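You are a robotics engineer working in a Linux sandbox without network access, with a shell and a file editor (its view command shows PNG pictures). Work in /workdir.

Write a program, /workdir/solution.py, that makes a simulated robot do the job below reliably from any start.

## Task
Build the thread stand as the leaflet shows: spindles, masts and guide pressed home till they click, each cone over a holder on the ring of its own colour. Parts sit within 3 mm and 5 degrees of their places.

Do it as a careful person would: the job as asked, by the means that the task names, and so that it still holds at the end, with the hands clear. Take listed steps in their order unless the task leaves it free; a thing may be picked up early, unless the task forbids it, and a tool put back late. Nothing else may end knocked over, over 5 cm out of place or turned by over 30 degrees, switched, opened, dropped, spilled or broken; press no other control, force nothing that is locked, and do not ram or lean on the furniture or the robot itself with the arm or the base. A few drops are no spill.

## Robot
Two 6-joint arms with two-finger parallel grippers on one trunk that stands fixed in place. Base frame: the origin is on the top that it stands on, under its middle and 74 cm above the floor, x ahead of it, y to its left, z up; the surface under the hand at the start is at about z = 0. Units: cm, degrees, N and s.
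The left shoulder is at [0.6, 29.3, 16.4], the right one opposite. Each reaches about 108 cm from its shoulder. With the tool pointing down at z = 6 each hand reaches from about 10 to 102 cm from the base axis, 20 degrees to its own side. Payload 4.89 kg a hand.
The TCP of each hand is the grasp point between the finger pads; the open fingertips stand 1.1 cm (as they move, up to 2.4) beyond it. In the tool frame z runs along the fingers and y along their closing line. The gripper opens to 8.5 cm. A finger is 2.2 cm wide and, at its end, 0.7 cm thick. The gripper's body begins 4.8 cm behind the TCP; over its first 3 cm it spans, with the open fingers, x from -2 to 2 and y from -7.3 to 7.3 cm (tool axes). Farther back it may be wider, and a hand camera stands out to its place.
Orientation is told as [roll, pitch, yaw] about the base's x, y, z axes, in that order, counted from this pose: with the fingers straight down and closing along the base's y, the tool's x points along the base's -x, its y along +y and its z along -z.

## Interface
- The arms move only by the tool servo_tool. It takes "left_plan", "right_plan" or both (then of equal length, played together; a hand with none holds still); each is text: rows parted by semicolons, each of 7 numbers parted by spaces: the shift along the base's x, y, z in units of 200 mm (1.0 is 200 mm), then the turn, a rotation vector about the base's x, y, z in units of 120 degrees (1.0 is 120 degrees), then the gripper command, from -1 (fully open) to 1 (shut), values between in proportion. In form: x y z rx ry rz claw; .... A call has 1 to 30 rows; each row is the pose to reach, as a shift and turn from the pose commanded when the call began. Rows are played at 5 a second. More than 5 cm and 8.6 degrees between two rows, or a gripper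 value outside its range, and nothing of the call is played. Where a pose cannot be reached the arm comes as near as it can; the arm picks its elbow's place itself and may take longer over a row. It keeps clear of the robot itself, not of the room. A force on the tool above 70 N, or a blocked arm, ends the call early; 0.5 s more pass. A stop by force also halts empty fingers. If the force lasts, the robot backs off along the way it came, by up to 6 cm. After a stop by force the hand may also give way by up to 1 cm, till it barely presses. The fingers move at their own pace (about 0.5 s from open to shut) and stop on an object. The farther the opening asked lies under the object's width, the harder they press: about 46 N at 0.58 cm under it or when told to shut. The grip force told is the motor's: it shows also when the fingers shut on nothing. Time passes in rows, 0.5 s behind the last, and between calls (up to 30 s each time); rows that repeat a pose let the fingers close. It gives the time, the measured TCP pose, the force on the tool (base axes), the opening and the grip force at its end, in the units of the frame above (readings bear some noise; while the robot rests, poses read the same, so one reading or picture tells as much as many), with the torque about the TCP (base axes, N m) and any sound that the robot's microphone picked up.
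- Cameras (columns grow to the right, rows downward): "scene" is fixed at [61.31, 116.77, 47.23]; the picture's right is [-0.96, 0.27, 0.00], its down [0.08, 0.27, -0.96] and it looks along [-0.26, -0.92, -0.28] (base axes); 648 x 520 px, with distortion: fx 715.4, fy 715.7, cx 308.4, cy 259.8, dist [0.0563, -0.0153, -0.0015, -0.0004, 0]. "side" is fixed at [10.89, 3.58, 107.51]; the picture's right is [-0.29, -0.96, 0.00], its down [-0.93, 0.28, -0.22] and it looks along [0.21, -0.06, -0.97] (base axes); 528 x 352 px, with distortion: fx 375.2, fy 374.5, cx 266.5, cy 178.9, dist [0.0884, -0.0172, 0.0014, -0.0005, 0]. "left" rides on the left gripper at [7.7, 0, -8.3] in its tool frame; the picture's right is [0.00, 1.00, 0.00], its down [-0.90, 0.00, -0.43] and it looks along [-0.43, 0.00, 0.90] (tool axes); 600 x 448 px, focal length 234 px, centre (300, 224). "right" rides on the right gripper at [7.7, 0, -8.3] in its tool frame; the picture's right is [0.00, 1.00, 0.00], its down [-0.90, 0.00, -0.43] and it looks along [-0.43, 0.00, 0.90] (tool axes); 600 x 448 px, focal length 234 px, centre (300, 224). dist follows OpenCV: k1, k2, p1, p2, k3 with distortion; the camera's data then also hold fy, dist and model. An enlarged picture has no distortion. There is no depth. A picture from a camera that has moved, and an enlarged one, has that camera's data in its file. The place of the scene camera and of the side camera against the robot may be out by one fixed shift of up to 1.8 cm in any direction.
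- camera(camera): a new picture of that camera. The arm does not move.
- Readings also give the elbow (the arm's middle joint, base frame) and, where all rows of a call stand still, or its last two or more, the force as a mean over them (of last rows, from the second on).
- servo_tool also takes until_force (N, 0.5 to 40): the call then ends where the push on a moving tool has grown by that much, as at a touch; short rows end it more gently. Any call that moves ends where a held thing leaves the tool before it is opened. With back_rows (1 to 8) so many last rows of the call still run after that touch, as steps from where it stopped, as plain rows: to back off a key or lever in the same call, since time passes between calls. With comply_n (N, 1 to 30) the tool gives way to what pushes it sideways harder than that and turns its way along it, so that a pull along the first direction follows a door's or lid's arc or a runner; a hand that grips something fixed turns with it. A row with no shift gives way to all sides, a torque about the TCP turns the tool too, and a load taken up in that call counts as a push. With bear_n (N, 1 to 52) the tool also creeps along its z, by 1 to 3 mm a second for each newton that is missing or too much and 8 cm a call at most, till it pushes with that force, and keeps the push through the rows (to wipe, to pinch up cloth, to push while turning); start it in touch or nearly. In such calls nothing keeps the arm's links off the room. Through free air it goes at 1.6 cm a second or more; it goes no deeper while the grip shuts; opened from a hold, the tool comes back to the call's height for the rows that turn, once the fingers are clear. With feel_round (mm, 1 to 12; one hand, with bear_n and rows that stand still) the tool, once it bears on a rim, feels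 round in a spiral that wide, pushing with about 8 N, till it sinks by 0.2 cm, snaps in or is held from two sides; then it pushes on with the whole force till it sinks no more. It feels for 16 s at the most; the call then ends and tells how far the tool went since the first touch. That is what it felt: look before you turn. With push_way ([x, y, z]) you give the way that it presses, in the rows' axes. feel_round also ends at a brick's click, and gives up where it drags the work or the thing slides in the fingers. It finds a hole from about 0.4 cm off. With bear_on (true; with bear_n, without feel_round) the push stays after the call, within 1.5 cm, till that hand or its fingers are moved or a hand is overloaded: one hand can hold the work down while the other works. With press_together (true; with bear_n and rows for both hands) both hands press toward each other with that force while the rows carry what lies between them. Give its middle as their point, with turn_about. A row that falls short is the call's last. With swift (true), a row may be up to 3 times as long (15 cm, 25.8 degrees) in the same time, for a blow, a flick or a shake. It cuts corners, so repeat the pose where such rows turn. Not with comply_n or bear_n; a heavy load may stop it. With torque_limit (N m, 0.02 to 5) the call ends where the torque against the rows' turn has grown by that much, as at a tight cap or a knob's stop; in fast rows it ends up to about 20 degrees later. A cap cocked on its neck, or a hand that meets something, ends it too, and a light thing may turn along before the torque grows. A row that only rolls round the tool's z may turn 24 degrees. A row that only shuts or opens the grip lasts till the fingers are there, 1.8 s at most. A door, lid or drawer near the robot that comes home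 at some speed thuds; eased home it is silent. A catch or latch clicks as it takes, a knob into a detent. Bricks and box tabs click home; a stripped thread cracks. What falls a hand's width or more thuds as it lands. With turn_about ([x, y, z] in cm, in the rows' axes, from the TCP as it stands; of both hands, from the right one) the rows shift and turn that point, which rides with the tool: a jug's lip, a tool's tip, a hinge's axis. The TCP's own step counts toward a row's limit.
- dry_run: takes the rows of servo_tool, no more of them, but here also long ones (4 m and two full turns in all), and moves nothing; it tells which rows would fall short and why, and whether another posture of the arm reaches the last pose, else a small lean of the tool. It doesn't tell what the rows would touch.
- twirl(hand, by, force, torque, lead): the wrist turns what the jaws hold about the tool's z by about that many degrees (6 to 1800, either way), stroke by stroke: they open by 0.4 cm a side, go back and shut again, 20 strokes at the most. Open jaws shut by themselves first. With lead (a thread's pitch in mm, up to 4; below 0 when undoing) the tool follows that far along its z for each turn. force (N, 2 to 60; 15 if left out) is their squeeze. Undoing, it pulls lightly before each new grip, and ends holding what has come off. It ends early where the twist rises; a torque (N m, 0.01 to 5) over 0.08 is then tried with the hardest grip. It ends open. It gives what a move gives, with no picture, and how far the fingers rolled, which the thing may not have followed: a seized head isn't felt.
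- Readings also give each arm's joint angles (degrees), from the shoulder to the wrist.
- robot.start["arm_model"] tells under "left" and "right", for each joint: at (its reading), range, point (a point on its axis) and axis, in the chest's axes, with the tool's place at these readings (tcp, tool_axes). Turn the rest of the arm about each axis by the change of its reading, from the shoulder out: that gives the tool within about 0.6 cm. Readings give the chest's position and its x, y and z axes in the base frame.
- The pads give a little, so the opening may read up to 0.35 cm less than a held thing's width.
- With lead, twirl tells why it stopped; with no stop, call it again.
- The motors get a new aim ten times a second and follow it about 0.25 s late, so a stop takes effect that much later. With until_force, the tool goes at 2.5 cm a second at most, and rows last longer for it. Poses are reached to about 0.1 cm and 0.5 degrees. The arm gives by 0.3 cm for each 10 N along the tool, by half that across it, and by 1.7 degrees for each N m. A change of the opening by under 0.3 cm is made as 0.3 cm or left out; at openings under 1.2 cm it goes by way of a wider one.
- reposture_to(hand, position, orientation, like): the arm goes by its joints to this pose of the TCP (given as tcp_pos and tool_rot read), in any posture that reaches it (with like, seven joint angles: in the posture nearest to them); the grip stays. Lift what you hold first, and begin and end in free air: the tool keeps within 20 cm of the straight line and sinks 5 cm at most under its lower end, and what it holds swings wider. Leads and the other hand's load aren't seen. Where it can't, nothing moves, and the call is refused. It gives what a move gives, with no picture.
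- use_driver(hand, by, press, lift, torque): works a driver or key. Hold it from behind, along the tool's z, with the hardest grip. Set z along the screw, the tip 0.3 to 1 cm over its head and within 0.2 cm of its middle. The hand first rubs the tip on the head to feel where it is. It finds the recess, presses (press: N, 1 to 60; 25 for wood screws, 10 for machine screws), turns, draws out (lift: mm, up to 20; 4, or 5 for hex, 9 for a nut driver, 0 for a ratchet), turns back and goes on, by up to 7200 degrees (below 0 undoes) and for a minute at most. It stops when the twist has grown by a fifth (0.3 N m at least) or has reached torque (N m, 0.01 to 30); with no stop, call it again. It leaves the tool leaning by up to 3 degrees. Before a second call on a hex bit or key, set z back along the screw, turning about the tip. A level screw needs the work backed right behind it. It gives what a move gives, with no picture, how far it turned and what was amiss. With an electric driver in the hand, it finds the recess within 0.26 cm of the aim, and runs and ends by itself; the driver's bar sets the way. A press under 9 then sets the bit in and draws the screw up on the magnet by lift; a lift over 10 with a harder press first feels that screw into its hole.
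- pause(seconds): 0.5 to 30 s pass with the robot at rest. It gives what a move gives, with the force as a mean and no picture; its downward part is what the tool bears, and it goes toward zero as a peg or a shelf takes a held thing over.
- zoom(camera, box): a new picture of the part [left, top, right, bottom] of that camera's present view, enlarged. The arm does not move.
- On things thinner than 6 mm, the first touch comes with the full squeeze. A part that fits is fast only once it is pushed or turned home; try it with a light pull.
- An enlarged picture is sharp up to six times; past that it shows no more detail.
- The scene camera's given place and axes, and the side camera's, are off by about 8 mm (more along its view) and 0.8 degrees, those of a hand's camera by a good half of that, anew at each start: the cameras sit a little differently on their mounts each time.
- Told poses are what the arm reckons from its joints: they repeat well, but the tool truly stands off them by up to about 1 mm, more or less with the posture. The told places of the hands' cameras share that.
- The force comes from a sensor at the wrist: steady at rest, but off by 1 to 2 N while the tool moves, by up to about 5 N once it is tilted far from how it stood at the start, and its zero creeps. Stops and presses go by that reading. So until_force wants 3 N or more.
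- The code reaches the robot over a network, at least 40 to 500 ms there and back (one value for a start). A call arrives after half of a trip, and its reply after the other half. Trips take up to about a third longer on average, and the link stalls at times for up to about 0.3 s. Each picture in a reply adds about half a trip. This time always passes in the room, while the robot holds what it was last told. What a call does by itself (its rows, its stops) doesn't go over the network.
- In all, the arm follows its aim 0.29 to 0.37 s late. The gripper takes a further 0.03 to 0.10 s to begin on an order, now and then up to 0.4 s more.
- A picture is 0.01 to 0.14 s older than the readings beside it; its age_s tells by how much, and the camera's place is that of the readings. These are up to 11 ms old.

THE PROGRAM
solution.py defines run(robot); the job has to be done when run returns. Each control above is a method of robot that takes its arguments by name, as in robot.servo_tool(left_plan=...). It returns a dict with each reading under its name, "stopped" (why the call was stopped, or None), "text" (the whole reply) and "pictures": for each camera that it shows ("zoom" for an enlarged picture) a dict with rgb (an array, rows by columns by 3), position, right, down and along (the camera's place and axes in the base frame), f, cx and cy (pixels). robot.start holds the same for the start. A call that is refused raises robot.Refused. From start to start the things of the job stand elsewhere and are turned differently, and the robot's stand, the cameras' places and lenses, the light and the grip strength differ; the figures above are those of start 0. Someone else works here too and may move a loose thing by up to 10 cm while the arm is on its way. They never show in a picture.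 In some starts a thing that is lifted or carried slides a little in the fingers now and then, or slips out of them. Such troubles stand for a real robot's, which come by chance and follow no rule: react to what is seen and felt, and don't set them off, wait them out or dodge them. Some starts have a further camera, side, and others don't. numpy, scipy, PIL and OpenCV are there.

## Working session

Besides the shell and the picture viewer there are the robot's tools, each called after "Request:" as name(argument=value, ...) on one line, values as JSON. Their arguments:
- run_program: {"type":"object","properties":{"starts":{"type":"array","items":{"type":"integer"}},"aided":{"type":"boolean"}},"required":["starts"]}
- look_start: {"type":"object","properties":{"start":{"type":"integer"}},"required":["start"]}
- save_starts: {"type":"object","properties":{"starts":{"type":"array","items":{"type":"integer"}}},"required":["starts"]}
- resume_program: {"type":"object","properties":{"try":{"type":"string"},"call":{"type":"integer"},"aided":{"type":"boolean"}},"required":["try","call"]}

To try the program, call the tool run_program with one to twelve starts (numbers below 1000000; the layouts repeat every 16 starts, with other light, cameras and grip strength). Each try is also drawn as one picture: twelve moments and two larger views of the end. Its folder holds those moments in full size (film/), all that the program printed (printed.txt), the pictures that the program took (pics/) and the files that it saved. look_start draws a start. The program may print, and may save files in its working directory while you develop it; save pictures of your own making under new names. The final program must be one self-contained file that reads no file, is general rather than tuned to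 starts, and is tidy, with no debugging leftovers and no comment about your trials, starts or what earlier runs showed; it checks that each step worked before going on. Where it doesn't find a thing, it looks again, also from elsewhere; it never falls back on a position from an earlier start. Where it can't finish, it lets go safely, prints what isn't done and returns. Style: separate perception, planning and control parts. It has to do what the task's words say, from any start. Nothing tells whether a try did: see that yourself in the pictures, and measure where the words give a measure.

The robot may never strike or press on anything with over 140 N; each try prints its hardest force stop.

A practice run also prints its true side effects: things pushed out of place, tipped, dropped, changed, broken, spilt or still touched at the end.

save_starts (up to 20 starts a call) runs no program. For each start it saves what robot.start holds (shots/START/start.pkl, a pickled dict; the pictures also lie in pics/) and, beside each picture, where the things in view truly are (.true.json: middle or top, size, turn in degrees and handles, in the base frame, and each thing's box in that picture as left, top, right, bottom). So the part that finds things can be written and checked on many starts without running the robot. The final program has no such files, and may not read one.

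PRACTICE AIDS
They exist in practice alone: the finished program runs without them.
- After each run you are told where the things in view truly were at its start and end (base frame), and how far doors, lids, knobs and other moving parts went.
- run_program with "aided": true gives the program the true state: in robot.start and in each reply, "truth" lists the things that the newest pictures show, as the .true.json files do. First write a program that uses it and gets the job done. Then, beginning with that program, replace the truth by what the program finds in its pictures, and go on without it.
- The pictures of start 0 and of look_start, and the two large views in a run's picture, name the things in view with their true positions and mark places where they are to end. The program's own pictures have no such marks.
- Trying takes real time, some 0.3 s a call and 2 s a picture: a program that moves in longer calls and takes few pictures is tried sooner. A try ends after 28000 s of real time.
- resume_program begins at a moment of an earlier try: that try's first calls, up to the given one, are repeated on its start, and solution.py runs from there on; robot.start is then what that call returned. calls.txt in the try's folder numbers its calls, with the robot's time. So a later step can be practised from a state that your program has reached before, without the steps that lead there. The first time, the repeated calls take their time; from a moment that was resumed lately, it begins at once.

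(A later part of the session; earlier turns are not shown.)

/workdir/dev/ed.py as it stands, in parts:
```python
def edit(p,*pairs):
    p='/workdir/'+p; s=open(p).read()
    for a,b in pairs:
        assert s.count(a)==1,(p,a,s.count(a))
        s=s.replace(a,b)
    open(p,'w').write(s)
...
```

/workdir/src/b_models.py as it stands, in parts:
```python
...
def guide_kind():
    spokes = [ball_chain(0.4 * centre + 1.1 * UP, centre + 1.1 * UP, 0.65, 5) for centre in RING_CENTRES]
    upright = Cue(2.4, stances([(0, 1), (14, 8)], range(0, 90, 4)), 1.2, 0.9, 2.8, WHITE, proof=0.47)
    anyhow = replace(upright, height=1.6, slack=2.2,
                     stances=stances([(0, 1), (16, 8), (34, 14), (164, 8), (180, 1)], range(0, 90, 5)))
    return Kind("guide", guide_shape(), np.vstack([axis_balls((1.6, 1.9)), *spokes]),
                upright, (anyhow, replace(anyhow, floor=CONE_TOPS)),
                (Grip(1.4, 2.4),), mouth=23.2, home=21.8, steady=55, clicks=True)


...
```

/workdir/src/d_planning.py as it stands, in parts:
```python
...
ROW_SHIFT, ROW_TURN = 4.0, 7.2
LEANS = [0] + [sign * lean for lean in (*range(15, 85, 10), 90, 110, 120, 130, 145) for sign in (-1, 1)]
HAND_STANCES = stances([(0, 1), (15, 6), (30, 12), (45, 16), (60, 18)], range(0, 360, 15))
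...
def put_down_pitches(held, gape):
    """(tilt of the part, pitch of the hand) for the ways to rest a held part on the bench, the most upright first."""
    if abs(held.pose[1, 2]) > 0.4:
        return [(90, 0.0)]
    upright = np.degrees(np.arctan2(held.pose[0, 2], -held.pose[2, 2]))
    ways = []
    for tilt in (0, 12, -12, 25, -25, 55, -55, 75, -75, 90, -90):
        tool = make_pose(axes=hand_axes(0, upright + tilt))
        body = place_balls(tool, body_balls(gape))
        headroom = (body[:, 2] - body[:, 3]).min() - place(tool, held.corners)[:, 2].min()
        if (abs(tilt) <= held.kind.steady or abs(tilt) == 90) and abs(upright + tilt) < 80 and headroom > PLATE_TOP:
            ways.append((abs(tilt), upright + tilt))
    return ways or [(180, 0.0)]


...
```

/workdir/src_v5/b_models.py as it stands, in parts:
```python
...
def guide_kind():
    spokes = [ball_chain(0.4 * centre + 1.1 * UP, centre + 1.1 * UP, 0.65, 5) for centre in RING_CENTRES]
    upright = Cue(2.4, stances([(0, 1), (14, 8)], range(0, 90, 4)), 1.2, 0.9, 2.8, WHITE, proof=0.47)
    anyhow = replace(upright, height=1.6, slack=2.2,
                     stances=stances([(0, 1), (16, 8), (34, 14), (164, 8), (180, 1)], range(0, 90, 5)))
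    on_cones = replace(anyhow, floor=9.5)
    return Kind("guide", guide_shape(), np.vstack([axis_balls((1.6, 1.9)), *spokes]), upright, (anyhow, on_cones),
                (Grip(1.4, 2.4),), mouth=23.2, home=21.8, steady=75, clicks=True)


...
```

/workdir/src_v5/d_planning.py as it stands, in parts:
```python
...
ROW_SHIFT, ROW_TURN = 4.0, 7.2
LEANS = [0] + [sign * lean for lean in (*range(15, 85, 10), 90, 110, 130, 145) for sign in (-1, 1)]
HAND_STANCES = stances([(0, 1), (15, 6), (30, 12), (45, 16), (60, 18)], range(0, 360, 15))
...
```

```bash
cd /workdir && cat src/c_perception.py
```

```text
# =============================================================================
# Perception
# =============================================================================

BEYOND_DOUBT, VERIFIED, CONFIRMED, LIKELY, TRACED = 0.7, 0.5, 0.45, 0.4, 0.3   # levels of edge support
ARM_SCATTER = np.array([0.02, 0.02, 0.02, 0.06, 0.06, 0.06])   # of a told camera pose
MOUNT_SCATTER = np.array([0.5, 0.5, 0.7, 0.5, 0.5, 0.5])       # of a camera on its mount
RESTING = np.array([1.0, 1.0, 0.4, 8.0, 8.0, 8.0])             # doubt about a loose part
FLAT = np.array([1.0, 1.0, 0.05, 0.1, 0.1, 5.0])               # doubt about the base
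SIDE_VIEW_SCATTER = np.array([0.2, 0.2, 0.2, 0.2, 0.2, 0.2])   # of one hand's camera against the other's
MIDDLE_BOX = [150, 76, 450, 300]   # the part of a picture round what a hand looks at
MAP_STEP = 0.2
MAP_POINTS = np.stack(np.meshgrid(np.arange(-8, 66, MAP_STEP), np.arange(-72, 66, MAP_STEP), [2.0],
                                  indexing="ij"), axis=-1)[:, :, 0]


class View:
    """A picture of a hand camera, with the camera's pose corrected for its mount."""

    def __init__(self, picture, mount, blockers=NO_BALLS):
        self.rgb = np.ascontiguousarray(picture["rgb"], np.uint8)
        self.size = np.array(self.rgb.shape[1::-1])
        axes = np.column_stack([picture["right"], picture["down"], picture["along"]])
        self.told = make_pose(picture["position"], Rotation.from_matrix(axes).as_matrix())
        self.pose = self.told @ mount
        self.focal = picture["f"]
        self.centre = np.array([picture["cx"], picture["cy"]]) - 0.5
        self.blockers = blockers
        self._gradients = {}

    @property
    def eye(self):
        return self.pose[:3, 3]

    def depth(self, points):
        return np.maximum((points - self.eye) @ self.pose[:3, 2], 1e-3)

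    def project(self, points):
        across = (points - self.eye) @ self.pose[:3, :2]
        return self.centre + self.focal * across / self.depth(points)[..., None]

    def frames(self, points):
        pixels = self.project(points)
        return ((pixels > 2) & (pixels < self.size - 3)).all(axis=-1)

    def sees(self, points):
        """Which points lie in the picture and behind none of the blocking balls."""
        rays = points - self.eye
        balls = self.blockers[:, :3] - self.eye
        along = unit(rays) @ balls.T
        nearest = np.clip(along, 3.0, norm(rays, axis=1)[:, None])
        miss = (balls ** 2).sum(axis=1) - 2 * nearest * along + nearest ** 2
        return self.frames(points) & (miss > self.blockers[:, 3] ** 2).all(axis=1)

    def at_height(self, point, z):
        """The point at height z that lies on the same line of sight."""
        return self.eye + (point - self.eye) * (z - self.eye[2]) / (point[2] - self.eye[2])

    def box_round(self, points, margin):
        """The part of the picture, in its proportions, that holds these points and a margin."""
        pixels = np.clip(self.project(points), 0, self.size)
        low, high = pixels.min(axis=0), pixels.max(axis=0)
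        needed = high - low + 2 * margin * self.focal / self.depth(points).mean()
        size = self.size * np.clip((needed / self.size).max(), 1 / 6, 1)
        corner = np.clip((low + high - size) / 2, 0, self.size - size)
        return [round(value) for value in (*corner, *(corner + size))]

    def gradients(self, step):
        """Colour gradients along columns and rows at this pixel step, and their noise."""
        if step not in self._gradients:
            image = cv2.GaussianBlur(16 * np.sqrt(self.rgb + np.float32(4)), (0, 0), 0.5 + 0.5 * step)
            du, dv = (cv2.Sobel(image, -1, k, 1 - k, scale=step / 8) for k in (1, 0))
            self._gradients[step] = du, dv, np.median(norm(du[::5, ::5], axis=2))
        return self._gradients[step]

    def outline(self, shape, pose):
        """A shape's visible edges: points, pixels, outward normals in the picture, shades."""
        points, tangents, outward, shade = shape.edges(place(inv(pose), self.eye))
        pixels = self.project(place(pose, points))
        normals = unit(self.project(place(pose, points + 0.01 * tangents)) - pixels)[:, ::-1] * (1, -1)
        outward = self.project(place(pose, points + 0.01 * outward)) - pixels
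        normals[(normals * outward).sum(axis=1) < 0] *= -1
        return place(pose, points), pixels, normals, shade


def sample(image, pixels):
    return cv2.remap(image, pixels.astype(np.float32), None, cv2.INTER_LINEAR,
                     borderMode=cv2.BORDER_REPLICATE)


def nearest_edges(view, pixels, normals, shade, step):
    """Offset (in steps) along each normal to the most likely edge, and that edge's weight."""
    offsets = np.arange(-7, 8)
    *gradients, noise = view.gradients(step)
    du, dv = (sample(g, pixels[:, None] + step * offsets[:, None] * normals[:, None]) for g in gradients)
    nu, nv = normals.T[:, :, None, None]
    across = du * nu + dv * nv
    strength = norm(across, axis=2)
    floor = max(2.5 * noise, 0.5)
    usable = ((strength > floor) & (strength > 1.7 * norm(du * nv - dv * nu, axis=2))
              & (across.sum(axis=2) * shade[:, None] >= 0))
    before, here, after = strength[:, :-2], strength[:, 1:-1], strength[:, 2:]
    weights = (usable[:, 1:-1] & (here >= before) & (here > after)) * here / (here + 3 * floor)
    best = np.arange(len(pixels)), (weights * np.exp(-0.5 * (offsets[1:-1] / 4) ** 2)).argmax(axis=1)
    bend = np.minimum(before[best] - 2 * here[best] + after[best], -1e-6)
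    peak = np.clip(0.5 * (before[best] - after[best]) / bend, -0.5, 0.5)
    return offsets[1:-1][best[1]] + peak, weights[best]


def evidence(shape, pose, view, pivot, reach):
    """What one view says about a twist of the pose: normal equations and edge support.

    Edges are sought up to `reach` from where the pose puts them. The support is the share
    of the edges in view that the picture shows in their place, allowing for the arm's scatter.
    It is a geometric mean over their directions, so that long straight lines are not enough.
    """
    points, pixels, normals, shade = view.outline(shape, pose)
    seen = view.sees(points)
    if seen.sum() < 12:
        return np.zeros((6, 6)), np.zeros(6), 0.0
    points, pixels, normals, shade = points[seen], pixels[seen], normals[seen], shade[seen]
    scale = view.focal / np.median(view.depth(points))
    step = 2 ** int(np.clip(round(np.log2(reach * scale / 6)), 0, 3))
    offsets, weights = nearest_edges(view, pixels, normals, shade, step)
    sideways = np.column_stack([view.focal * normals, -((pixels - view.centre) * normals).sum(axis=1)])
    by_shift = sideways @ view.pose[:3, :3].T / (step * view.depth(points)[:, None])
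    jacobian = np.hstack([by_shift, np.radians(np.cross(points - pivot, by_shift))])
    tolerance = max(1.2, 0.02 * scale / step)
    spread = max(tolerance, np.median(abs(offsets[weights > 0]))) if weights.any() else tolerance
    weights = 0.3 * weights / (spread ** 2 + offsets ** 2)
    matrix, vector = (jacobian.T * weights) @ jacobian, (jacobian.T * weights) @ offsets
    soften = inv(np.eye(6) + matrix * ARM_SCATTER ** 2)
    scatter = jacobian @ (ARM_SCATTER ** 2 * (soften @ vector))
    shown = normals[(weights > 0) & (abs(offsets - scatter) < tolerance)]
    support = np.sqrt(abs(det(shown.T @ shown)) / max(det(normals.T @ normals), 0.05 * len(normals) ** 2))
    return soften @ matrix, soften @ vector, support


def fit(shape, views, guess, doubt, reach=0.5, frame=None, start=None):
    """Pose of a shape that best explains the views, and its support in each of them.

    `doubt` tells how far the guess may be off along and about the axes of `frame`
    (by default the base axes, at the shape's middle).
    """
    if frame is None:
        frame = make_pose(place(guess, shape.corners.mean(axis=0)))
    pivot, axes = frame[:3, 3], np.kron(np.eye(2), frame[:3, :3])
    prior = axes @ np.diag(1 / np.square(doubt)) @ axes.T
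    pose = guess if start is None else start
    for share in (1, 1, 1, 0.5, 0.5, 0.25, 0.25, 0.1, 0.1, 0.1):
        matrices, vectors, supports = zip(*(evidence(shape, pose, view, pivot, max(share * reach, 0.1))
                                            for view in views))
        pull = sum(vectors) - prior @ twist_between(guess, pose, pivot)
        pose = twisted(pose, np.linalg.solve(sum(matrices) + prior, pull), pivot)
    return pose, supports


def edge_directions(view, shrink):
    """Per pixel of the shrunk picture: edge direction (as a double angle) and brightness slope."""
    image = cv2.resize(16 * np.sqrt(view.rgb + np.float32(4)), None, fx=shrink, fy=shrink,
                       interpolation=cv2.INTER_AREA)
    du, dv = (cv2.Sobel(image, -1, k, 1 - k, scale=1 / 8) for k in (1, 0))
    terms = np.dstack([(du * du - dv * dv).sum(axis=2), (2 * du * dv).sum(axis=2),
                       du.sum(axis=2) / 3 ** 0.5, dv.sum(axis=2) / 3 ** 0.5])
    energy = cv2.GaussianBlur((du * du + dv * dv).sum(axis=2), (0, 0), 1.2) + 12
    return cv2.GaussianBlur(terms, (0, 0), 0.8) / energy[..., None] ** np.float32([1, 1, 0.5, 0.5])


def match(shape, view, poses, slack, grain=0.12):
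    """Slides each pose across the picture by up to `slack`; gives the poses, the best first."""
    scale = view.focal / view.depth(place(poses[0], shape.corners.mean(axis=0)))
    shrink = min(1.0, 1 / (max(grain, slack / 20) * scale))
    span = int(np.ceil(slack * scale * shrink))
    directions = np.pad(edge_directions(view, shrink), ((span + 1,) * 2, (span + 1,) * 2, (0, 0)))
    windows = np.lib.stride_tricks.sliding_window_view(directions, (2 * span + 1,) * 2, axis=(0, 1))
    results = []
    for pose in poses:
        points, pixels, normals, shade = view.outline(shape, pose)
        inside = view.frames(points)
        if inside.sum() < 12:
            continue
        (nu, nv), shade = normals[inside].T, 0.6 * shade[inside]
        wanted = np.column_stack([(1 - shade) * (nu * nu - nv * nv), (1 - shade) * 2 * nu * nv,
                                  shade * nu, shade * nv]).astype(np.float32)
        columns, rows = ((pixels[inside] + 0.5) * shrink).astype(int).T
        scores = np.tensordot(wanted, windows[rows + 1, columns + 1], 2) / len(points)
        row, column = np.unravel_index(scores.argmax(), scores.shape)
        shift = view.pose[:3, :2] @ (column - span, row - span) * view.depth(points).mean()
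        results.append((scores.max(), shifted(pose, shift / (shrink * view.focal))))
    return [pose for _, pose in sorted(results, key=lambda result: -result[0])]


def track(shape, views, guess, doubt, frame=None, slack=2.5):
    """Like `fit`, for a thing that may also have slid by `slack` and turned by a few times the doubt."""
    results = [fit(shape, views, guess, doubt, frame=frame)]
    if np.mean(results[0][1]) < BEYOND_DOUBT:
        centre = make_pose(place(guess, shape.corners.mean(axis=0))) if frame is None else frame
        turns = [k * angle * axis for angle, axis in zip(doubt[3:], centre[:3, :3].T)
                 for k in np.arange(-3, 3.5, 0.5)]
        poses = [twisted(guess, np.append(np.zeros(3), vector), centre[:3, 3]) for vector in turns]
        results += [fit(shape, views, guess, doubt, 0.3, frame, start)
                    for view in views for start in match(shape, view, poses, slack)[:2]]
    return max(results, key=lambda result: np.mean(result[1]) + 0.04 * (result is results[0]))


def locate_stand(shape, front, side, guess, slack):
    """The stand's pose as the working hand sees it, and its supports; puts the side view in line with that."""
    pose, supports = track(shape, [side, front], levelled(guess), FLAT, slack=slack)
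    pose = fit(shape, [front], pose, np.minimum(FLAT, SIDE_VIEW_SCATTER / 2), reach=0.2)[0]
    seen, (support,) = fit(shape, [side], pose, SIDE_VIEW_SCATTER, reach=0.3)
    side.pose = pose @ inv(seen) @ side.pose
    return pose, (support, *supports)


def resting_poses(kind, cue, view, spot):
    """Poses in which a thing rests on the cue's floor with the cue in line with this spot."""
    poses = []
    for axes in cue.stances:
        anchor = cue.height * axes[:, 2]
        height = cue.floor + anchor[2] - (kind.shape.corners @ axes[2]).min()
        poses.append(make_pose(view.at_height(spot, height) - anchor, axes))
    return poses


def is_misleading(kind, view, pose):
    """Whether a fit proves nothing: that of a rod seen end on, or of an upright guide with a hole on top."""
    if kind is GUIDE:
        middle, rim = (np.median(sample(view.rgb, view.project(place(pose, circle(radius, 2 * SPOKE_HEIGHT)))[None]))
                       for radius in (0.25, 0.85))
        return pose[2, 2] > 0 and middle < 0.85 * rim
    return kind in RODS and angle_between(unit(view.eye - place(pose, kind.middle)), pose[:3, 2]) < 12


def recognise(kind, cue, view, spot):
    """The best fit of this kind of thing to a spot in the view: pose and support.

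    What is partly hidden or would need a prop gets less support.
    """
    shape, best = cue.in_cup or kind.shape, (None, 0.0)
    ranked = match(shape, view, resting_poses(kind, cue, view, spot), cue.slack)
    best_by_tilt = {round(pose[2, 2], 3): pose for pose in reversed(ranked)}
    for pose in ranked[1:4] + list(best_by_tilt.values()):
        middle = place(pose, kind.middle)
        rise = cue.floor - place(pose, kind.shape.corners)[:, 2].min()
        pose = shifted(pose, view.at_height(middle, middle[2] + rise) - middle)
        pose, (support,) = fit(shape, [view], pose, RESTING, reach=0.3)
        support *= min(1.0, view.sees(view.outline(shape, pose)[0]).mean() / 0.8)
        support -= 0.003 * abs((angle_between(pose[:3, 2], UP) + 45) % 90 - 45)
        if support > best[1] and not is_misleading(kind, view, pose):
            best = pose, support
    return best


def triangulate(part, cue, first, second):
    """Pose and supports of a part that was recognised in the first view, as both views show it."""
    shape, views, pivot = cue.in_cup or part.kind.shape, (first, second), part.middle
    guesses = [part.pose]
    other = recognise(part.kind, replace(cue, slack=cue.slack + 1.0), second, place(part.pose, cue.height * UP))[0]
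    if other is not None:
        guesses.append(spun_like(other, part.pose, part.kind.is_round))
        weights = [evidence(shape, pose, view, pivot, 0.1)[0] + 1e-3 * np.eye(6) for pose, view in zip(guesses, views)]
        twist = np.linalg.solve(sum(weights), weights[1] @ twist_between(*guesses, pivot))
        guesses.append(twisted(part.pose, twist, pivot))
    return max((fit(shape, views, guess, RESTING) for guess in guesses), key=lambda result: np.mean(result[1]))


def has_colour(rgb, colour):
    """Mask of the pixels that have the colour of that thread."""
    hue, saturation, value = cv2.split(cv2.cvtColor(rgb.astype(np.float32), cv2.COLOR_RGB2HSV))
    low, high = COLOUR_HUES[colour]
    least = {"red": 0.5, "yellow": 0.7, "green": 0.25, "blue": 0.35}[colour]
    return ((hue - low) % 360 < high - low) & (saturation > least) & (value > 20)


def peaks(view, strength, least, apart):
    """Bench points in plain view at which a map has a peak, the strongest first."""
    size = 2 * round(apart / MAP_STEP) + 1
    is_peak = (strength >= cv2.dilate(strength, np.ones((size, size)))) & (strength > least)
    points = MAP_POINTS[is_peak][np.argsort(-strength[is_peak])]
    return points[view.sees(points)]


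def blurred(image, sigma):
    return cv2.GaussianBlur(image.astype(np.float32), (0, 0), sigma / MAP_STEP)


def bar_likeness(view, length, radius):
    """Map of how clearly a grey bar of this size lies there, with edges that end where it ends."""
    shrink = min(1.0, 4.5 * view.eye[2] / (view.focal * radius))
    directions = edge_directions(view, shrink)
    grid = np.indices(directions.shape[:2], np.float32)[::-1].transpose(1, 2, 0)
    pixels = (grid + 0.5) / shrink - 0.5
    tint = np.maximum(cv2.cvtColor(sample(view.rgb, pixels), cv2.COLOR_RGB2HSV)[..., 1] / np.float32(255) - 0.25, 0)
    rays = np.dstack([(pixels - view.centre) / view.focal, np.ones(tint.shape)]) @ view.pose[:3, :3].T
    points = view.eye + rays * (PLATE_TOP - view.eye[2]) / np.minimum(rays[..., 2:], -0.2)
    pixels, half = view.project(points), np.float32(shrink * view.focal * radius / view.depth(points))
    best = np.zeros_like(tint)
    for axis in circle(1, 0, count=60)[:30]:
        along = np.float32(shrink * length * (view.project(points + axis) - pixels))
        u, v = cv2.split(unit(along))
        across = np.dstack([v * half, -u * half])
        parallel = np.maximum(directions[..., 0] * (v * v - u * u) - directions[..., 1] * 2 * u * v, 0)
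        left, right = sample(parallel, grid + across), sample(parallel, grid - across)
        flanked = np.sqrt((left + 0.05) * (right + 0.05))
        within = np.mean([sample(flanked - 1.5 * tint, grid + t * along) for t in np.linspace(-0.45, 0.45, 10)], 0)
        beyond = [np.mean([sample(flanked, grid + end * t * along) for t in (0.6, 0.7, 0.8)], 0) for end in (-1, 1)]
        best = np.maximum(best, within - 0.8 * np.maximum(*beyond))
    return sample(best, np.clip((view.project(MAP_POINTS) + 0.5) * shrink - 0.5, -9, 9999))


def spots(view, kind, cue, colour=None):
    """Bench points in line with which the view may show such a thing."""
    inside = view.frames(MAP_POINTS)
    rgb = sample(view.rgb, np.clip(view.project(MAP_POINTS), -9, 9999))
    if kind is BASE:
        shares = [blurred(has_colour(rgb, name) & inside, 5.0) for name in COLOUR_HUES]
        return peaks(view, np.log(np.array(shares) + 0.002).mean(axis=0), -5.0, 6.0)
    if kind is CONE:
        return peaks(view, blurred(has_colour(rgb, colour) & inside, 2.2), 0.2, 3.0)
    if cue.tone is None:
        return peaks(view, bar_likeness(view, kind.length, cue.radius), 0.06, 0.7 * cue.surround)
    tone = blurred(np.log(rgb + np.float32(12)) @ np.float32(cue.tone), 0.55 * cue.radius)
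    shifts = np.round(circle(cue.surround / MAP_STEP, 0, count=12)[:, :2]).astype(int)
    around = np.sort([np.roll(tone, shift, axis=(0, 1)) for shift in shifts], axis=0)
    return peaks(view, tone - around[7:11].mean(axis=0), 0.1, 0.7 * cue.surround)


def colour_at(view, points):
    """The thread colour that most of these points show, if any."""
    points = points[view.sees(points)]
    if not len(points):
        return None
    rgb = sample(view.rgb, view.project(points)[None])
    hue, saturation, _ = cv2.split(cv2.cvtColor(rgb.astype(np.float32), cv2.COLOR_RGB2HSV))
    shares = {name: (((hue - low) % 360 < high - low) & (saturation > 0.2)).mean()
              for name, (low, high) in COLOUR_HUES.items()}
    best = max(shares, key=shares.get)
    return best if shares[best] > 0.3 else None


def ring_colours(view, base_pose):
    return [colour_at(view, place(base_pose, circle(2.2, PLATE_TOP, centre))) for centre in RING_CENTRES]


def calibrate(views, base_pose):
    """The camera's offset on its mount and the base's pose, from views of the bare base."""
    prior = np.diag(1 / np.square(np.concatenate([FLAT, MOUNT_SCATTER])))
    sightings = [inv(view.pose) @ fit(BASE.shape, [view], base_pose, RESTING, reach=1.2)[0] for view in views]
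    flat = levelled(base_pose)
    pivot = flat[:3, 3]
    weights = [evidence(BASE.shape, view.pose @ seen, view, pivot, 0.1) for view, seen in zip(views, sightings)]
    state = np.zeros(12)
    for _ in range(4):
        base_pose, mount = twisted(flat, state[:6], pivot), make_pose(state[6:9], turn(state[9:]))
        matrix, vector = prior, -prior @ state
        for view, seen, (weight, _, support) in zip(views, sightings, weights):
            if support > 0.5:
                axes = view.told[:3, :3]
                by_mount = np.kron(np.eye(2), axes)
                by_mount[:3, 3:] = np.radians(np.cross(axes.T, pivot - view.eye).T)
                jacobian = np.hstack([np.eye(6), -by_mount])
                misfit = twist_between(base_pose, view.told @ mount @ seen, pivot)
                matrix, vector = matrix + jacobian.T @ weight @ jacobian, vector + jacobian.T @ weight @ misfit
        state += np.linalg.solve(matrix, vector)
    return mount, base_pose, sum(support > 0.5 for _, _, support in weights)
```

```bash
cd /workdir && python3 - <<'E'
import sys; sys.path.insert(0,'/workdir/dev')
from ed import *
edit('src/b_models.py',('steady=55','steady=75'))
edit('src/d_planning.py',('25, -25, 55, -55, 75, -75','25, -25, 75, -75'),('90, 110, 120, 130, 145','90, 110, 130, 145'))
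E
cd dev && timeout 500 python3 t8.py; cd .. && dev/mk.sh debug_tail.py tail_stage.py; grep -n "retreat\|RETREAT" src_v5/*.py | head
```

```text
0 [ 9.2 20.8  1.6] 152.277061504148 0 Grip(height=1.4, width=2.4, play=2.0, askew=False) [-82.8  24.    4.2   7.4  34.3 103. ] 0.14922642707824707
    Counter({90: 97, 75: 73})
1 [17.8 27.1  1.6] 153.45152728650783 0 Grip(height=1.4, width=2.4, play=2.0, askew=False) [-47.8  26.3   4.2  19.9  29.4 126.4] 0.13315868377685547
    Counter({90: 83, 75: 64})
2 [11.9 26.5  1.6] 153.52575486341198 0 Grip(height=1.4, width=2.4, play=2.0, askew=False) [-66.3  23.1   4.2  17.8  30.6 122.2] 0.15514898300170898
    Counter({90: 85, 75: 65})
3 [23.5 39.7  2.4] 154.82151973591573 0 Grip(height=1.4, width=2.4, play=2.0, askew=False) [ 12.3  28.7   5.   30.8  17.5 153.2] 0.18909716606140137
    Counter({90: 78, 75: 64})
4 [24.7 18.3  1.6] 146.45772203934928 0 Grip(height=1.4, width=2.4, play=2.0, askew=False) [ 59.5  47.4   4.2 -34.9   2.6   3.7] 0.2219529151916504
    Counter({90: 67, 75: 35})
5 [21.  34.8  2.4] 155.2156116041274 0 Grip(height=1.4, width=2.4, play=2.0, askew=False) [ -0.3  27.7   5.   32.2  14.6 158.1] 0.17340755462646484
    Counter({90: 83, 75: 62})
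6 [25.2 26.   2.2] 154.47206160002392 0 Grip(height=1.4, width=2.4, play=2.0, askew=False) [-24.8  36.5   4.8  31.4  16.3 155.4] 0.14655518531799316
    Counter({90: 92, 75: 70})
7 [25.4 25.2  2.4] 151.16682954623838 0 Grip(height=1.4, width=2.4, play=2.0, askew=False) [-42.5  24.8   5.   -2.5  34.9  85.7] 0.13959646224975586
    Counter({90: 75, 75: 57})
8 [28.3 32.8  2.4] 152.71794596657674 0 Grip(height=1.4, width=2.4, play=2.0, askew=False) [ 53.1  69.5   5.  -10.7  33.5  71.2] 0.2965717315673828
    Counter({90: 64, 75: 33})
9 [24.7 31.1  2.4] 153.61726657716497 0 Grip(height=1.4, width=2.4, play=2.0, askew=False) [-23.1  30.8   5.   24.6  25.7 136.5] 0.13627338409423828
    Counter({90: 86, 75: 66})
10 [18.9 26.8  2.2] 154.83776511694492 0 Grip(height=1.4, width=2.4, play=2.0, askew=False) [-51.1  22.7   4.8   7.8  34.2 103.7] 0.15841054916381836
    Counter({90: 84, 75: 67})
11 [23.3 25.1  1.6] 154.05996123178573 0 Grip(height=1.4, width=2.4, play=2.0, askew=False) [-31.5  35.2   4.2  30.   18.9 150.7] 0.14141130447387695
    Counter({90: 104, 75: 75})
2224 solution.py
src_v5/d_planning.py:15:RETREAT = 5.0          # the fingers draw back this far from a part that they have put down
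src_v5/d_planning.py:458:def retreat(tool):
src_v5/d_planning.py:459:    return shifted(tool, -RETREAT * tool[:3, 2])
src_v5/d_planning.py:467:        if min(space.clearance(tool, gape, held.balls), space.clearance(retreat(tool), gape)) > 0:
src_v5/f_job.py:294:        hand.feel_toward(retreat(hand.pose), 10)
```

Request:
run_program(starts=[64,65,66,67,68,69,70,71], aided=true)

```text
start 64: the program ran to its end; ended at 1686 s after 1151 calls; force stops 0; side effects: none; picture: runs/017_start64/film.png
truly, at the start (base frame, cm): thread stand base middle [26.5, -4.4, 1.8], turned -23.0 degrees; cone holder middle [8.4, -21.4, 1.8], turned 81.0 degrees; thread cone middle [44.0, -7.2, 5.1], turned 35.0 degrees; cone holder middle [28.7, -33.5, 2.6], turned 144.0 degrees; thread cone middle [38.9, 40.0, 5.6], turned 119.0 degrees; cone holder middle [18.8, -41.6, 2.2], turned 33.0 degrees; thread cone middle [35.7, 21.4, 5.9], turned 169.0 degrees; cone holder middle [27.2, -45.8, 2.6], turned 110.0 degrees; thread cone middle [53.4, 23.3, 5.6], turned -102.0 degrees; spindle middle [34.5, -24.6, 4.9], turned 90.0 degrees; spindle middle [34.5, -31.2, 4.9], turned 90.0 degrees; spindle middle [34.5, -37.8, 4.9], turned 90.0 degrees; spindle middle [34.5, -44.4, 4.9], turned 90.0 degrees; thick mast middle [44.0, -29.0, 7.0], turned -90.0 degrees; thin mast middle [44.0, -40.0, 6.7], turned -90.0 degrees; thread guide middle [8.1, 23.0, 1.6], turned -91.0 degrees
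truly, at the end (base frame, cm): thread stand base middle [26.4, -4.4, 1.8], turned -23.0 degrees; cone holder middle [8.4, -21.4, 1.8], turned 81.0 degrees; thread cone middle [44.0, -7.2, 5.1], turned 35.0 degrees; cone holder middle [28.7, -33.5, 2.6], turned 144.0 degrees; thread cone middle [38.9, 40.0, 5.6], turned 119.0 degrees; cone holder middle [18.8, -41.6, 2.2], turned 33.0 degrees; thread cone middle [35.7, 21.4, 5.9], turned 169.0 degrees; cone holder middle [26.9, -45.7, 2.6], turned 108.0 degrees; thread cone middle [53.4, 23.3, 5.6], turned -102.0 degrees; spindle middle [23.9, 1.9, 5.5], turned 80.0 degrees; spindle middle [20.2, -7.0, 5.5], turned 83.0 degrees; spindle middle [29.0, -10.7, 5.5], turned 102.0 degrees; spindle middle [14.5, -62.8, 0.4], turned -142.0 degrees; thick mast middle [26.4, -4.4, 7.6], turned -111.0 degrees; thin mast middle [26.4, -4.4, 17.3], turned -112.0 degrees; thread guide middle [26.4, -4.4, 23.4], turned 157.0 degrees
plant failed it has not been found
FAILED spindle on the blue ring a spindle is nowhere to be seen
flip failed it is no longer where it was seen
The thread stand is built.
VERDICT filled 6/15 worst 0.09 bad []
END calls 1150 t 1685.7 real 2582

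start 65: the program ran to its end; ended at 580 s after 398 calls; force stops 0; side effects: none; picture: runs/017_start65/film.png
truly, at the start (base frame, cm): thread stand base middle [27.7, 0.9, 1.8], turned -77.0 degrees; cone holder middle [28.9, -15.5, 2.6], turned -34.0 degrees; thread cone middle [39.9, 17.9, 5.9], turned -37.0 degrees; cone holder middle [26.8, -27.6, 2.6], turned 85.0 degrees; thread cone middle [34.5, 45.3, 5.6], turned -60.0 degrees; cone holder middle [18.5, -31.6, 2.3], turned -109.0 degrees; thread cone middle [38.9, 29.1, 5.9], turned -37.0 degrees; cone holder middle [18.4, -18.1, 2.3], turned -18.0 degrees; thread cone middle [45.6, 40.5, 5.9], turned 91.0 degrees; spindle middle [33.8, -19.3, 4.9], turned 90.0 degrees; spindle middle [33.8, -25.9, 4.9], turned 90.0 degrees; spindle middle [33.9, -32.5, 4.9], turned 90.0 degrees; spindle middle [33.9, -39.1, 4.9], turned 90.0 degrees; thick mast middle [43.3, -23.7, 7.0], turned -90.0 degrees; thin mast middle [43.4, -34.7, 6.7], turned -90.0 degrees; thread guide middle [11.4, 26.9, 1.6], turned 28.0 degrees
truly, at the end (base frame, cm): thread stand base middle [27.6, 0.8, 1.8], turned -77.0 degrees; cone holder middle [28.9, -15.5, 2.6], turned -34.0 degrees; thread cone middle [39.9, 17.9, 5.9], turned -37.0 degrees; cone holder middle [26.7, -27.6, 2.6], turned 85.0 degrees; thread cone middle [34.5, 45.3, 5.6], turned -60.0 degrees; cone holder middle [18.5, -31.6, 2.3], turned -109.0 degrees; thread cone middle [38.9, 29.1, 5.9], turned -37.0 degrees; cone holder middle [18.4, -18.1, 2.3], turned -18.0 degrees; thread cone middle [45.6, 40.5, 5.9], turned 91.0 degrees; spindle middle [31.2, 6.6, 5.5], turned 74.0 degrees; spindle middle [21.9, 4.4, 5.5], turned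 88.0 degrees; spindle middle [24.1, -4.9, 5.5], turned 106.0 degrees; spindle middle [33.4, -2.7, 5.5], turned -106.0 degrees; thick mast middle [27.6, 0.8, 7.6], turned -77.0 degrees; thin mast middle [27.6, 0.8, 17.3], turned -76.0 degrees; thread guide middle [27.6, 0.8, 23.4], turned -77.0 degrees
PLANTED [([35.3, -34.6, 1.2], 90)] [[43.0, -24.0], [43.0, -35.0]]
flip failed the fingers met something on the way down
The thread stand is built.
VERDICT filled 7/15 worst 0.10 bad []
END calls 397 t 579.2 real 839

start 66: the program ran to its end; ended at 739 s after 438 calls; force stops 0; side effects: none; picture: runs/017_start66/film.png
truly, at the start (base frame, cm): thread stand base middle [26.7, -0.4, 1.8], turned 0.0 degrees; cone holder middle [19.6, -13.2, 2.2], turned -127.0 degrees; thread cone middle [45.1, 7.0, 5.1], turned -102.0 degrees; cone holder middle [28.8, -25.6, 2.6], turned -156.0 degrees; thread cone middle [31.7, 41.4, 5.9], turned 71.0 degrees; cone holder middle [23.3, -31.0, 2.6], turned -91.0 degrees; thread cone middle [44.5, 42.6, 5.9], turned 62.0 degrees; cone holder middle [7.1, -16.8, 1.8], turned -33.0 degrees; thread cone middle [53.1, 34.3, 5.7], turned -91.0 degrees; spindle middle [34.5, -19.6, 4.9], turned 90.0 degrees; spindle middle [34.5, -26.2, 4.9], turned 90.0 degrees; spindle middle [34.5, -32.8, 4.9], turned 90.0 degrees; spindle middle [34.5, -39.4, 4.9], turned 90.0 degrees; thick mast middle [44.0, -24.0, 7.0], turned -90.0 degrees; thin mast middle [44.0, -35.0, 6.7], turned -90.0 degrees; thread guide middle [8.3, 24.3, 1.6], turned -170.0 degrees
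truly, at the end (base frame, cm): thread stand base middle [26.7, -0.4, 1.8], turned 0.0 degrees; cone holder middle [19.6, -13.2, 2.2], turned -127.0 degrees; thread cone middle [45.1, 7.0, 5.1], turned -102.0 degrees; cone holder middle [28.8, -25.6, 2.6], turned -156.0 degrees; thread cone middle [31.7, 41.4, 5.9], turned 71.0 degrees; cone holder middle [23.3, -31.0, 2.6], turned -91.0 degrees; thread cone middle [44.5, 42.6, 5.9], turned 62.0 degrees; cone holder middle [7.1, -16.8, 1.8], turned -33.0 degrees; thread cone middle [53.1, 34.3, 5.7], turned -91.0 degrees; spindle middle [31.4, 4.4, 5.5], turned 73.0 degrees; spindle middle [21.8, 4.4, 5.5], turned 91.0 degrees; spindle middle [21.9, -5.2, 5.5], turned 109.0 degrees; spindle middle [31.5, -5.2, 5.5], turned 160.0 degrees; thick mast middle [26.7, -0.4, 7.6], turned -90.0 degrees; thin mast middle [26.7, -0.4, 17.3], turned -90.0 degrees; thread guide middle [26.7, -0.4, 23.4], turned 91.0 degrees
plant failed it has slipped from the fingers
flip failed it is no longer where it was seen
The thread stand is built.
VERDICT filled 7/15 worst 0.07 bad []
END calls 437 t 738.6 real 1179

start 67: the program ran to its end; ended at 540 s after 388 calls; force stops 0; side effects: none; picture: runs/017_start67/film.png
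truly, at the start (base frame, cm): thread stand base middle [28.4, 4.1, 1.8], turned 142.0 degrees; cone holder middle [23.0, -11.5, 2.6], turned -170.0 degrees; thread cone middle [45.6, 24.8, 5.9], turned -6.0 degrees; cone holder middle [16.7, -19.8, 1.8], turned 168.0 degrees; thread cone middle [34.3, 35.8, 5.9], turned -13.0 degrees; cone holder middle [24.2, -26.3, 2.6], turned -143.0 degrees; thread cone middle [45.1, 48.8, 5.9], turned -109.0 degrees; cone holder middle [18.6, -34.8, 2.2], turned 37.0 degrees; thread cone middle [44.2, 34.9, 5.9], turned 7.0 degrees; spindle middle [34.5, -14.6, 4.9], turned 90.0 degrees; spindle middle [34.5, -21.2, 4.9], turned 90.0 degrees; spindle middle [34.5, -27.8, 4.9], turned 90.0 degrees; spindle middle [34.5, -34.4, 4.9], turned 90.0 degrees; thick mast middle [44.0, -19.0, 7.0], turned -90.0 degrees; thin mast middle [44.0, -30.0, 6.7], turned -90.0 degrees; thread guide middle [21.1, 37.8, 2.4], turned 171.0 degrees
truly, at the end (base frame, cm): thread stand base middle [28.4, 4.1, 1.8], turned 142.0 degrees; cone holder middle [23.0, -11.5, 2.6], turned -170.0 degrees; thread cone middle [45.6, 24.8, 5.9], turned -6.0 degrees; cone holder middle [16.7, -19.8, 1.8], turned 168.0 degrees; thread cone middle [31.0, 24.9, 5.9], turned -36.0 degrees; cone holder middle [24.2, -26.3, 2.6], turned -143.0 degrees; thread cone middle [45.1, 48.8, 5.9], turned -109.0 degrees; cone holder middle [18.6, -34.8, 2.2], turned 37.0 degrees; thread cone middle [44.2, 34.9, 5.9], turned 7.0 degrees; spindle middle [27.6, 10.9, 5.5], turned 63.0 degrees; spindle middle [21.6, 3.3, 5.5], turned 85.0 degrees; spindle middle [29.1, -2.6, 5.5], turned 63.0 degrees; spindle middle [35.1, 4.9, 5.5], turned -96.0 degrees; thick mast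 middle [28.4, 4.1, 7.6], turned -128.0 degrees; thin mast middle [28.4, 4.1, 17.3], turned -128.0 degrees; thread guide middle [28.4, 4.1, 23.4], turned -38.0 degrees
PLANTED [([39.6, -30.6, 1.2], 90)] [[44.0, -19.0], [44.0, -30.0]]
FLIPPED [([21.1, 37.8, 2.4], 0)]
The thread stand is built.
VERDICT filled 7/15 worst 0.09 bad []
END calls 387 t 539.7 real 802

start 68: the program ran to its end; ended at 1470 s after 1110 calls; force stops 0; side effects: none; picture: runs/017_start68/film.png
truly, at the start (base frame, cm): thread stand base middle [40.6, -1.3, 1.8], turned 5.0 degrees; cone holder middle [7.9, -27.1, 1.8], turned 124.0 degrees; thread cone middle [43.7, 15.0, 5.9], turned 62.0 degrees; cone holder middle [29.6, -32.7, 2.6], turned -164.0 degrees; thread cone middle [39.0, 34.7, 5.9], turned -35.0 degrees; cone holder middle [17.6, -31.3, 1.8], turned -111.0 degrees; thread cone middle [47.7, 40.3, 5.9], turned -101.0 degrees; cone holder middle [20.4, -12.8, 2.2], turned -162.0 degrees; thread cone middle [44.6, 25.9, 5.9], turned -89.0 degrees; spindle middle [34.5, -19.6, 4.9], turned 90.0 degrees; spindle middle [34.5, -26.2, 4.9], turned 90.0 degrees; spindle middle [34.5, -32.8, 4.9], turned 90.0 degrees; spindle middle [34.5, -39.4, 4.9], turned 90.0 degrees; thick mast middle [44.0, -24.0, 7.0], turned -90.0 degrees; thin mast middle [44.0, -35.0, 6.7], turned -90.0 degrees; thread guide middle [11.7, 26.0, 1.6], turned -62.0 degrees
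truly, at the end (base frame, cm): thread stand base middle [40.6, -1.3, 1.8], turned 5.0 degrees; cone holder middle [7.9, -27.1, 1.8], turned 124.0 degrees; thread cone middle [43.7, 15.0, 5.9], turned 62.0 degrees; cone holder middle [29.6, -32.7, 2.6], turned -164.0 degrees; thread cone middle [39.0, 34.7, 5.9], turned -35.0 degrees; cone holder middle [17.6, -31.3, 1.8], turned -111.0 degrees; thread cone middle [47.7, 40.3, 5.9], turned -101.0 degrees; cone holder middle [20.4, -12.8, 2.2], turned -162.0 degrees; thread cone middle [44.6, 25.9, 5.9], turned -89.0 degrees; spindle middle [44.9, 3.8, 5.5], turned 78.0 degrees; spindle middle [35.4, 3.1, 5.5], turned 93.0 degrees; spindle middle [36.2, -6.5, 5.5], turned 110.0 degrees; spindle middle [45.7, -5.7, 5.5], turned 20.0 degrees; thick mast middle [40.6, -1.3, 7.6], turned -84.0 degrees; thin mast middle [40.6, -1.3, 17.3], turned -85.0 degrees; thread guide middle [40.6, -1.3, 23.4], turned -175.0 degrees
PLANTED [] [[44.0, -24.0], [44.0, -35.0]]
FLIPPED [([16.8, 26.1, 1.6], 0)]
The thread stand is built.
VERDICT filled 7/15 worst 0.12 bad []
END calls 1109 t 1469.0 real 2238

start 69: the program ran to its end; ended at 446 s after 321 calls; force stops 0; side effects: none; picture: runs/017_start69/film.png
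truly, at the start (base frame, cm): thread stand base middle [33.0, 0.8, 1.8], turned -84.0 degrees; cone holder middle [22.4, -12.6, 1.8], turned 165.0 degrees; thread cone middle [47.5, 16.5, 5.9], turned 1.0 degrees; cone holder middle [17.8, -25.4, 1.8], turned -1.0 degrees; thread cone middle [40.7, 33.8, 5.9], turned -59.0 degrees; cone holder middle [23.8, -29.9, 2.6], turned -112.0 degrees; thread cone middle [43.6, 44.6, 5.6], turned -18.0 degrees; cone holder middle [23.0, -40.4, 2.6], turned -152.0 degrees; thread cone middle [46.1, 24.8, 5.9], turned 72.0 degrees; spindle middle [34.5, -19.6, 4.9], turned 90.0 degrees; spindle middle [34.5, -26.2, 4.9], turned 90.0 degrees; spindle middle [34.5, -32.8, 4.9], turned 90.0 degrees; spindle middle [34.5, -39.4, 4.9], turned 90.0 degrees; thick mast middle [44.0, -24.0, 7.0], turned -90.0 degrees; thin mast middle [44.0, -35.0, 6.7], turned -90.0 degrees; thread guide middle [23.9, 35.1, 2.4], turned -122.0 degrees
truly, at the end (base frame, cm): thread stand base middle [33.0, 0.8, 1.8], turned -84.0 degrees; cone holder middle [22.4, -12.6, 1.8], turned 165.0 degrees; thread cone middle [47.5, 16.5, 5.9], turned 1.0 degrees; cone holder middle [17.8, -25.4, 1.8], turned -1.0 degrees; thread cone middle [40.7, 33.8, 5.9], turned -59.0 degrees; cone holder middle [23.8, -29.9, 2.6], turned -112.0 degrees; thread cone middle [43.6, 44.6, 5.6], turned -18.0 degrees; cone holder middle [23.0, -40.4, 2.6], turned -152.0 degrees; thread cone middle [46.1, 24.8, 5.9], turned 72.0 degrees; spindle middle [37.2, 6.1, 5.5], turned 80.0 degrees; spindle middle [27.7, 5.1, 5.5], turned 95.0 degrees; spindle middle [28.7, -4.5, 5.5], turned 99.0 degrees; spindle middle [38.2, -3.4, 5.5], turned -16.0 degrees; thick mast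 middle [33.0, 0.8, 7.6], turned -84.0 degrees; thin mast middle [33.0, 0.8, 17.3], turned -84.0 degrees; thread guide middle [33.0, 0.8, 23.4], turned -84.0 degrees
PLANTED [([46.5, -28.5, 1.2], 90)] [[44.0, -24.0], [44.0, -35.0]]
FLIPPED [([23.9, 35.2, 2.4], 0)]
The thread stand is built.
VERDICT filled 7/15 worst 0.10 bad []
END calls 320 t 445.4 real 665

start 70: the program ran to its end; ended at 564 s after 359 calls; force stops 0; side effects: none; picture: runs/017_start70/film.png
truly, at the start (base frame, cm): thread stand base middle [36.8, -0.1, 1.8], turned 36.0 degrees; cone holder middle [22.1, -18.4, 2.6], turned -143.0 degrees; thread cone middle [36.0, 18.5, 5.9], turned 90.0 degrees; cone holder middle [26.8, -29.2, 2.6], turned -125.0 degrees; thread cone middle [41.6, 44.7, 5.7], turned 29.0 degrees; cone holder middle [17.5, -31.7, 2.2], turned -123.0 degrees; thread cone middle [53.2, 35.4, 5.7], turned 53.0 degrees; cone holder middle [20.4, -39.9, 2.6], turned -70.0 degrees; thread cone middle [48.3, 25.1, 5.9], turned 6.0 degrees; spindle middle [34.1, -22.6, 4.9], turned 85.0 degrees; spindle middle [33.5, -29.2, 4.9], turned 85.0 degrees; spindle middle [33.0, -35.7, 4.9], turned 85.0 degrees; spindle middle [32.4, -42.3, 4.9], turned 85.0 degrees; thick mast middle [43.2, -27.8, 7.0], turned -95.0 degrees; thin mast middle [42.3, -38.7, 6.7], turned -95.0 degrees; thread guide middle [19.7, 28.3, 2.2], turned -112.0 degrees
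truly, at the end (base frame, cm): thread stand base middle [36.8, -0.1, 1.8], turned 36.0 degrees; cone holder middle [22.1, -18.4, 2.6], turned -143.0 degrees; thread cone middle [36.0, 18.5, 5.9], turned 90.0 degrees; cone holder middle [26.8, -29.2, 2.6], turned -125.0 degrees; thread cone middle [41.6, 44.7, 5.7], turned 29.0 degrees; cone holder middle [17.5, -31.7, 2.2], turned -124.0 degrees; thread cone middle [53.2, 35.4, 5.7], turned 53.0 degrees; cone holder middle [20.4, -39.9, 2.6], turned -70.0 degrees; thread cone middle [48.3, 25.1, 5.9], turned 6.0 degrees; spindle middle [37.9, 6.6, 5.5], turned 79.0 degrees; spindle middle [30.1, 1.0, 5.5], turned 83.0 degrees; spindle middle [35.7, -6.8, 5.5], turned 106.0 degrees; spindle middle [43.5, -1.2, 5.5], turned -6.0 degrees; thick mast middle [36.8, -0.1, 7.6], turned -54.0 degrees; thin mast middle [36.8, -0.1, 17.3], turned -55.0 degrees; thread guide middle [36.8, -0.1, 23.4], turned 36.0 degrees
PLANTED [([45.2, -39.7, 1.2], 90)] [[43.0, -28.0], [42.0, -39.0]]
FLIPPED [([31.7, 24.1, 2.4], 0)]
The thread stand is built.
VERDICT filled 7/15 worst 0.03 bad []
END calls 358 t 563.2 real 793

start 71: the program ran to its end; ended at 1775 s after 1499 calls; force stops 0; side effects: none; picture: runs/017_start71/film.png
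truly, at the start (base frame, cm): thread stand base middle [25.4, 1.1, 1.8], turned 87.0 degrees; cone holder middle [3.6, -18.6, 1.8], turned -42.0 degrees; thread cone middle [31.5, 19.1, 5.9], turned -92.0 degrees; cone holder middle [25.4, -21.7, 2.6], turned 102.0 degrees; thread cone middle [32.1, 47.6, 5.9], turned -45.0 degrees; cone holder middle [21.4, -31.9, 2.6], turned -76.0 degrees; thread cone middle [42.3, 37.9, 5.9], turned 169.0 degrees; cone holder middle [0.1, -28.0, 1.8], turned -167.0 degrees; thread cone middle [39.5, 28.8, 5.9], turned 90.0 degrees; spindle middle [29.5, -14.6, 4.9], turned 90.0 degrees; spindle middle [29.5, -21.2, 4.9], turned 90.0 degrees; spindle middle [29.5, -27.8, 4.9], turned 90.0 degrees; spindle middle [29.5, -34.4, 4.9], turned 90.0 degrees; thick mast middle [39.0, -19.0, 7.0], turned -90.0 degrees; thin mast middle [39.0, -30.0, 6.7], turned -90.0 degrees; thread guide middle [18.6, 30.6, 2.4], turned -80.0 degrees
truly, at the end (base frame, cm): thread stand base middle [25.4, 1.1, 1.8], turned 87.0 degrees; cone holder middle [3.6, -18.6, 1.8], turned -42.0 degrees; thread cone middle [31.5, 19.1, 5.9], turned -92.0 degrees; cone holder middle [25.4, -21.7, 2.6], turned 102.0 degrees; thread cone middle [32.1, 47.6, 5.9], turned -45.0 degrees; cone holder middle [21.4, -31.9, 2.6], turned -76.0 degrees; thread cone middle [42.3, 37.9, 5.9], turned 169.0 degrees; cone holder middle [0.1, -28.0, 1.8], turned -167.0 degrees; thread cone middle [39.5, 28.8, 5.9], turned 90.0 degrees; spindle middle [20.8, 6.1, 5.5], turned 60.0 degrees; spindle middle [20.4, -3.5, 5.5], turned 71.0 degrees; spindle middle [30.0, -3.9, 5.5], turned 86.0 degrees; spindle middle [39.0, -25.8, 4.9], turned 82.0 degrees; thick mast middle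 [25.4, 1.1, 7.6], turned -92.0 degrees; thin mast middle [25.4, 1.1, 17.3], turned -93.0 degrees; thread guide middle [25.4, 1.1, 23.4], turned -2.0 degrees
PLANTED [] [[39.0, -19.0], [39.0, -30.0]]
FAILED spindle on the yellow ring a spindle is nowhere to be seen
FLIPPED [([13.7, 16.7, 1.6], 180)]
The thread stand is built.
VERDICT filled 6/15 worst 0.05 bad []
END calls 1498 t 1774.6 real 2813
```

```bash
cd /workdir; cat dev/show.sh; for s in 64 68 71; do echo "#### $s"; grep -v "^  " runs/017_start$s/log.txt | cut -c1-170; done
```

```text
show () 
{ 
    awk -v a=$2 -v b=$3 '{ if (match($0,/#[0-9]+/)) n=substr($0,RSTART+1,RLENGTH-1)+0; if (n>=a && n<=b) print }' runs/$1/log.txt | grep -v "locate_stand" | cut -c1-230
}
#### 64
== spindle on the green ring  (#64 t=88 real=126)
== spindle on the red ring  (#88 t=134 real=184)
== spindle on the yellow ring  (#109 t=169 real=235)
spindle on the yellow ring: it has slipped from the fingers
plant failed it has not been found
== spindle on the blue ring  (#533 t=720 real=1176)
FAILED spindle on the blue ring a spindle is nowhere to be seen
== thick mast  (#924 t=1198 real=1913)
== thin mast  (#947 t=1241 real=1960)
== flipping
flip failed it is no longer where it was seen
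== guide  (#977 t=1297 real=2016)
The thread stand is built.
VERDICT filled 6/15 worst 0.09 bad []
END calls 1150 t 1685.7 real 2582
#### 68
== spindle on the blue ring  (#68 t=92 real=127)
== spindle on the green ring  (#91 t=133 real=181)
== spindle on the red ring  (#111 t=165 real=223)
PLANTED [] [[44.0, -24.0], [44.0, -35.0]]
== spindle on the yellow ring  (#147 t=224 real=301)
spindle on the yellow ring: it has not been found
== thick mast  (#1006 t=1273 real=2023)
== thin mast  (#1029 t=1312 real=2066)
== flipping
FLIPPED [([16.8, 26.1, 1.6], 0)]
== guide  (#1077 t=1409 real=2164)
The thread stand is built.
VERDICT filled 7/15 worst 0.12 bad []
END calls 1109 t 1469.0 real 2238
#### 71
== spindle on the blue ring  (#76 t=90 real=138)
== spindle on the green ring  (#100 t=133 real=193)
== spindle on the red ring  (#123 t=167 real=243)
PLANTED [] [[39.0, -19.0], [39.0, -30.0]]
== spindle on the yellow ring  (#160 t=226 real=327)
spindle on the yellow ring: it is no longer where it was seen
spindle on the yellow ring: it has not been found
FAILED spindle on the yellow ring a spindle is nowhere to be seen
== thick mast  (#1366 t=1533 real=2545)
== thin mast  (#1388 t=1569 real=2588)
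== flipping
FLIPPED [([13.7, 16.7, 1.6], 180)]
== guide  (#1432 t=1656 real=2685)
guide: a guide had to be set aside
The thread stand is built.
VERDICT filled 6/15 worst 0.05 bad []
END calls 1498 t 1774.6 real 2813
```

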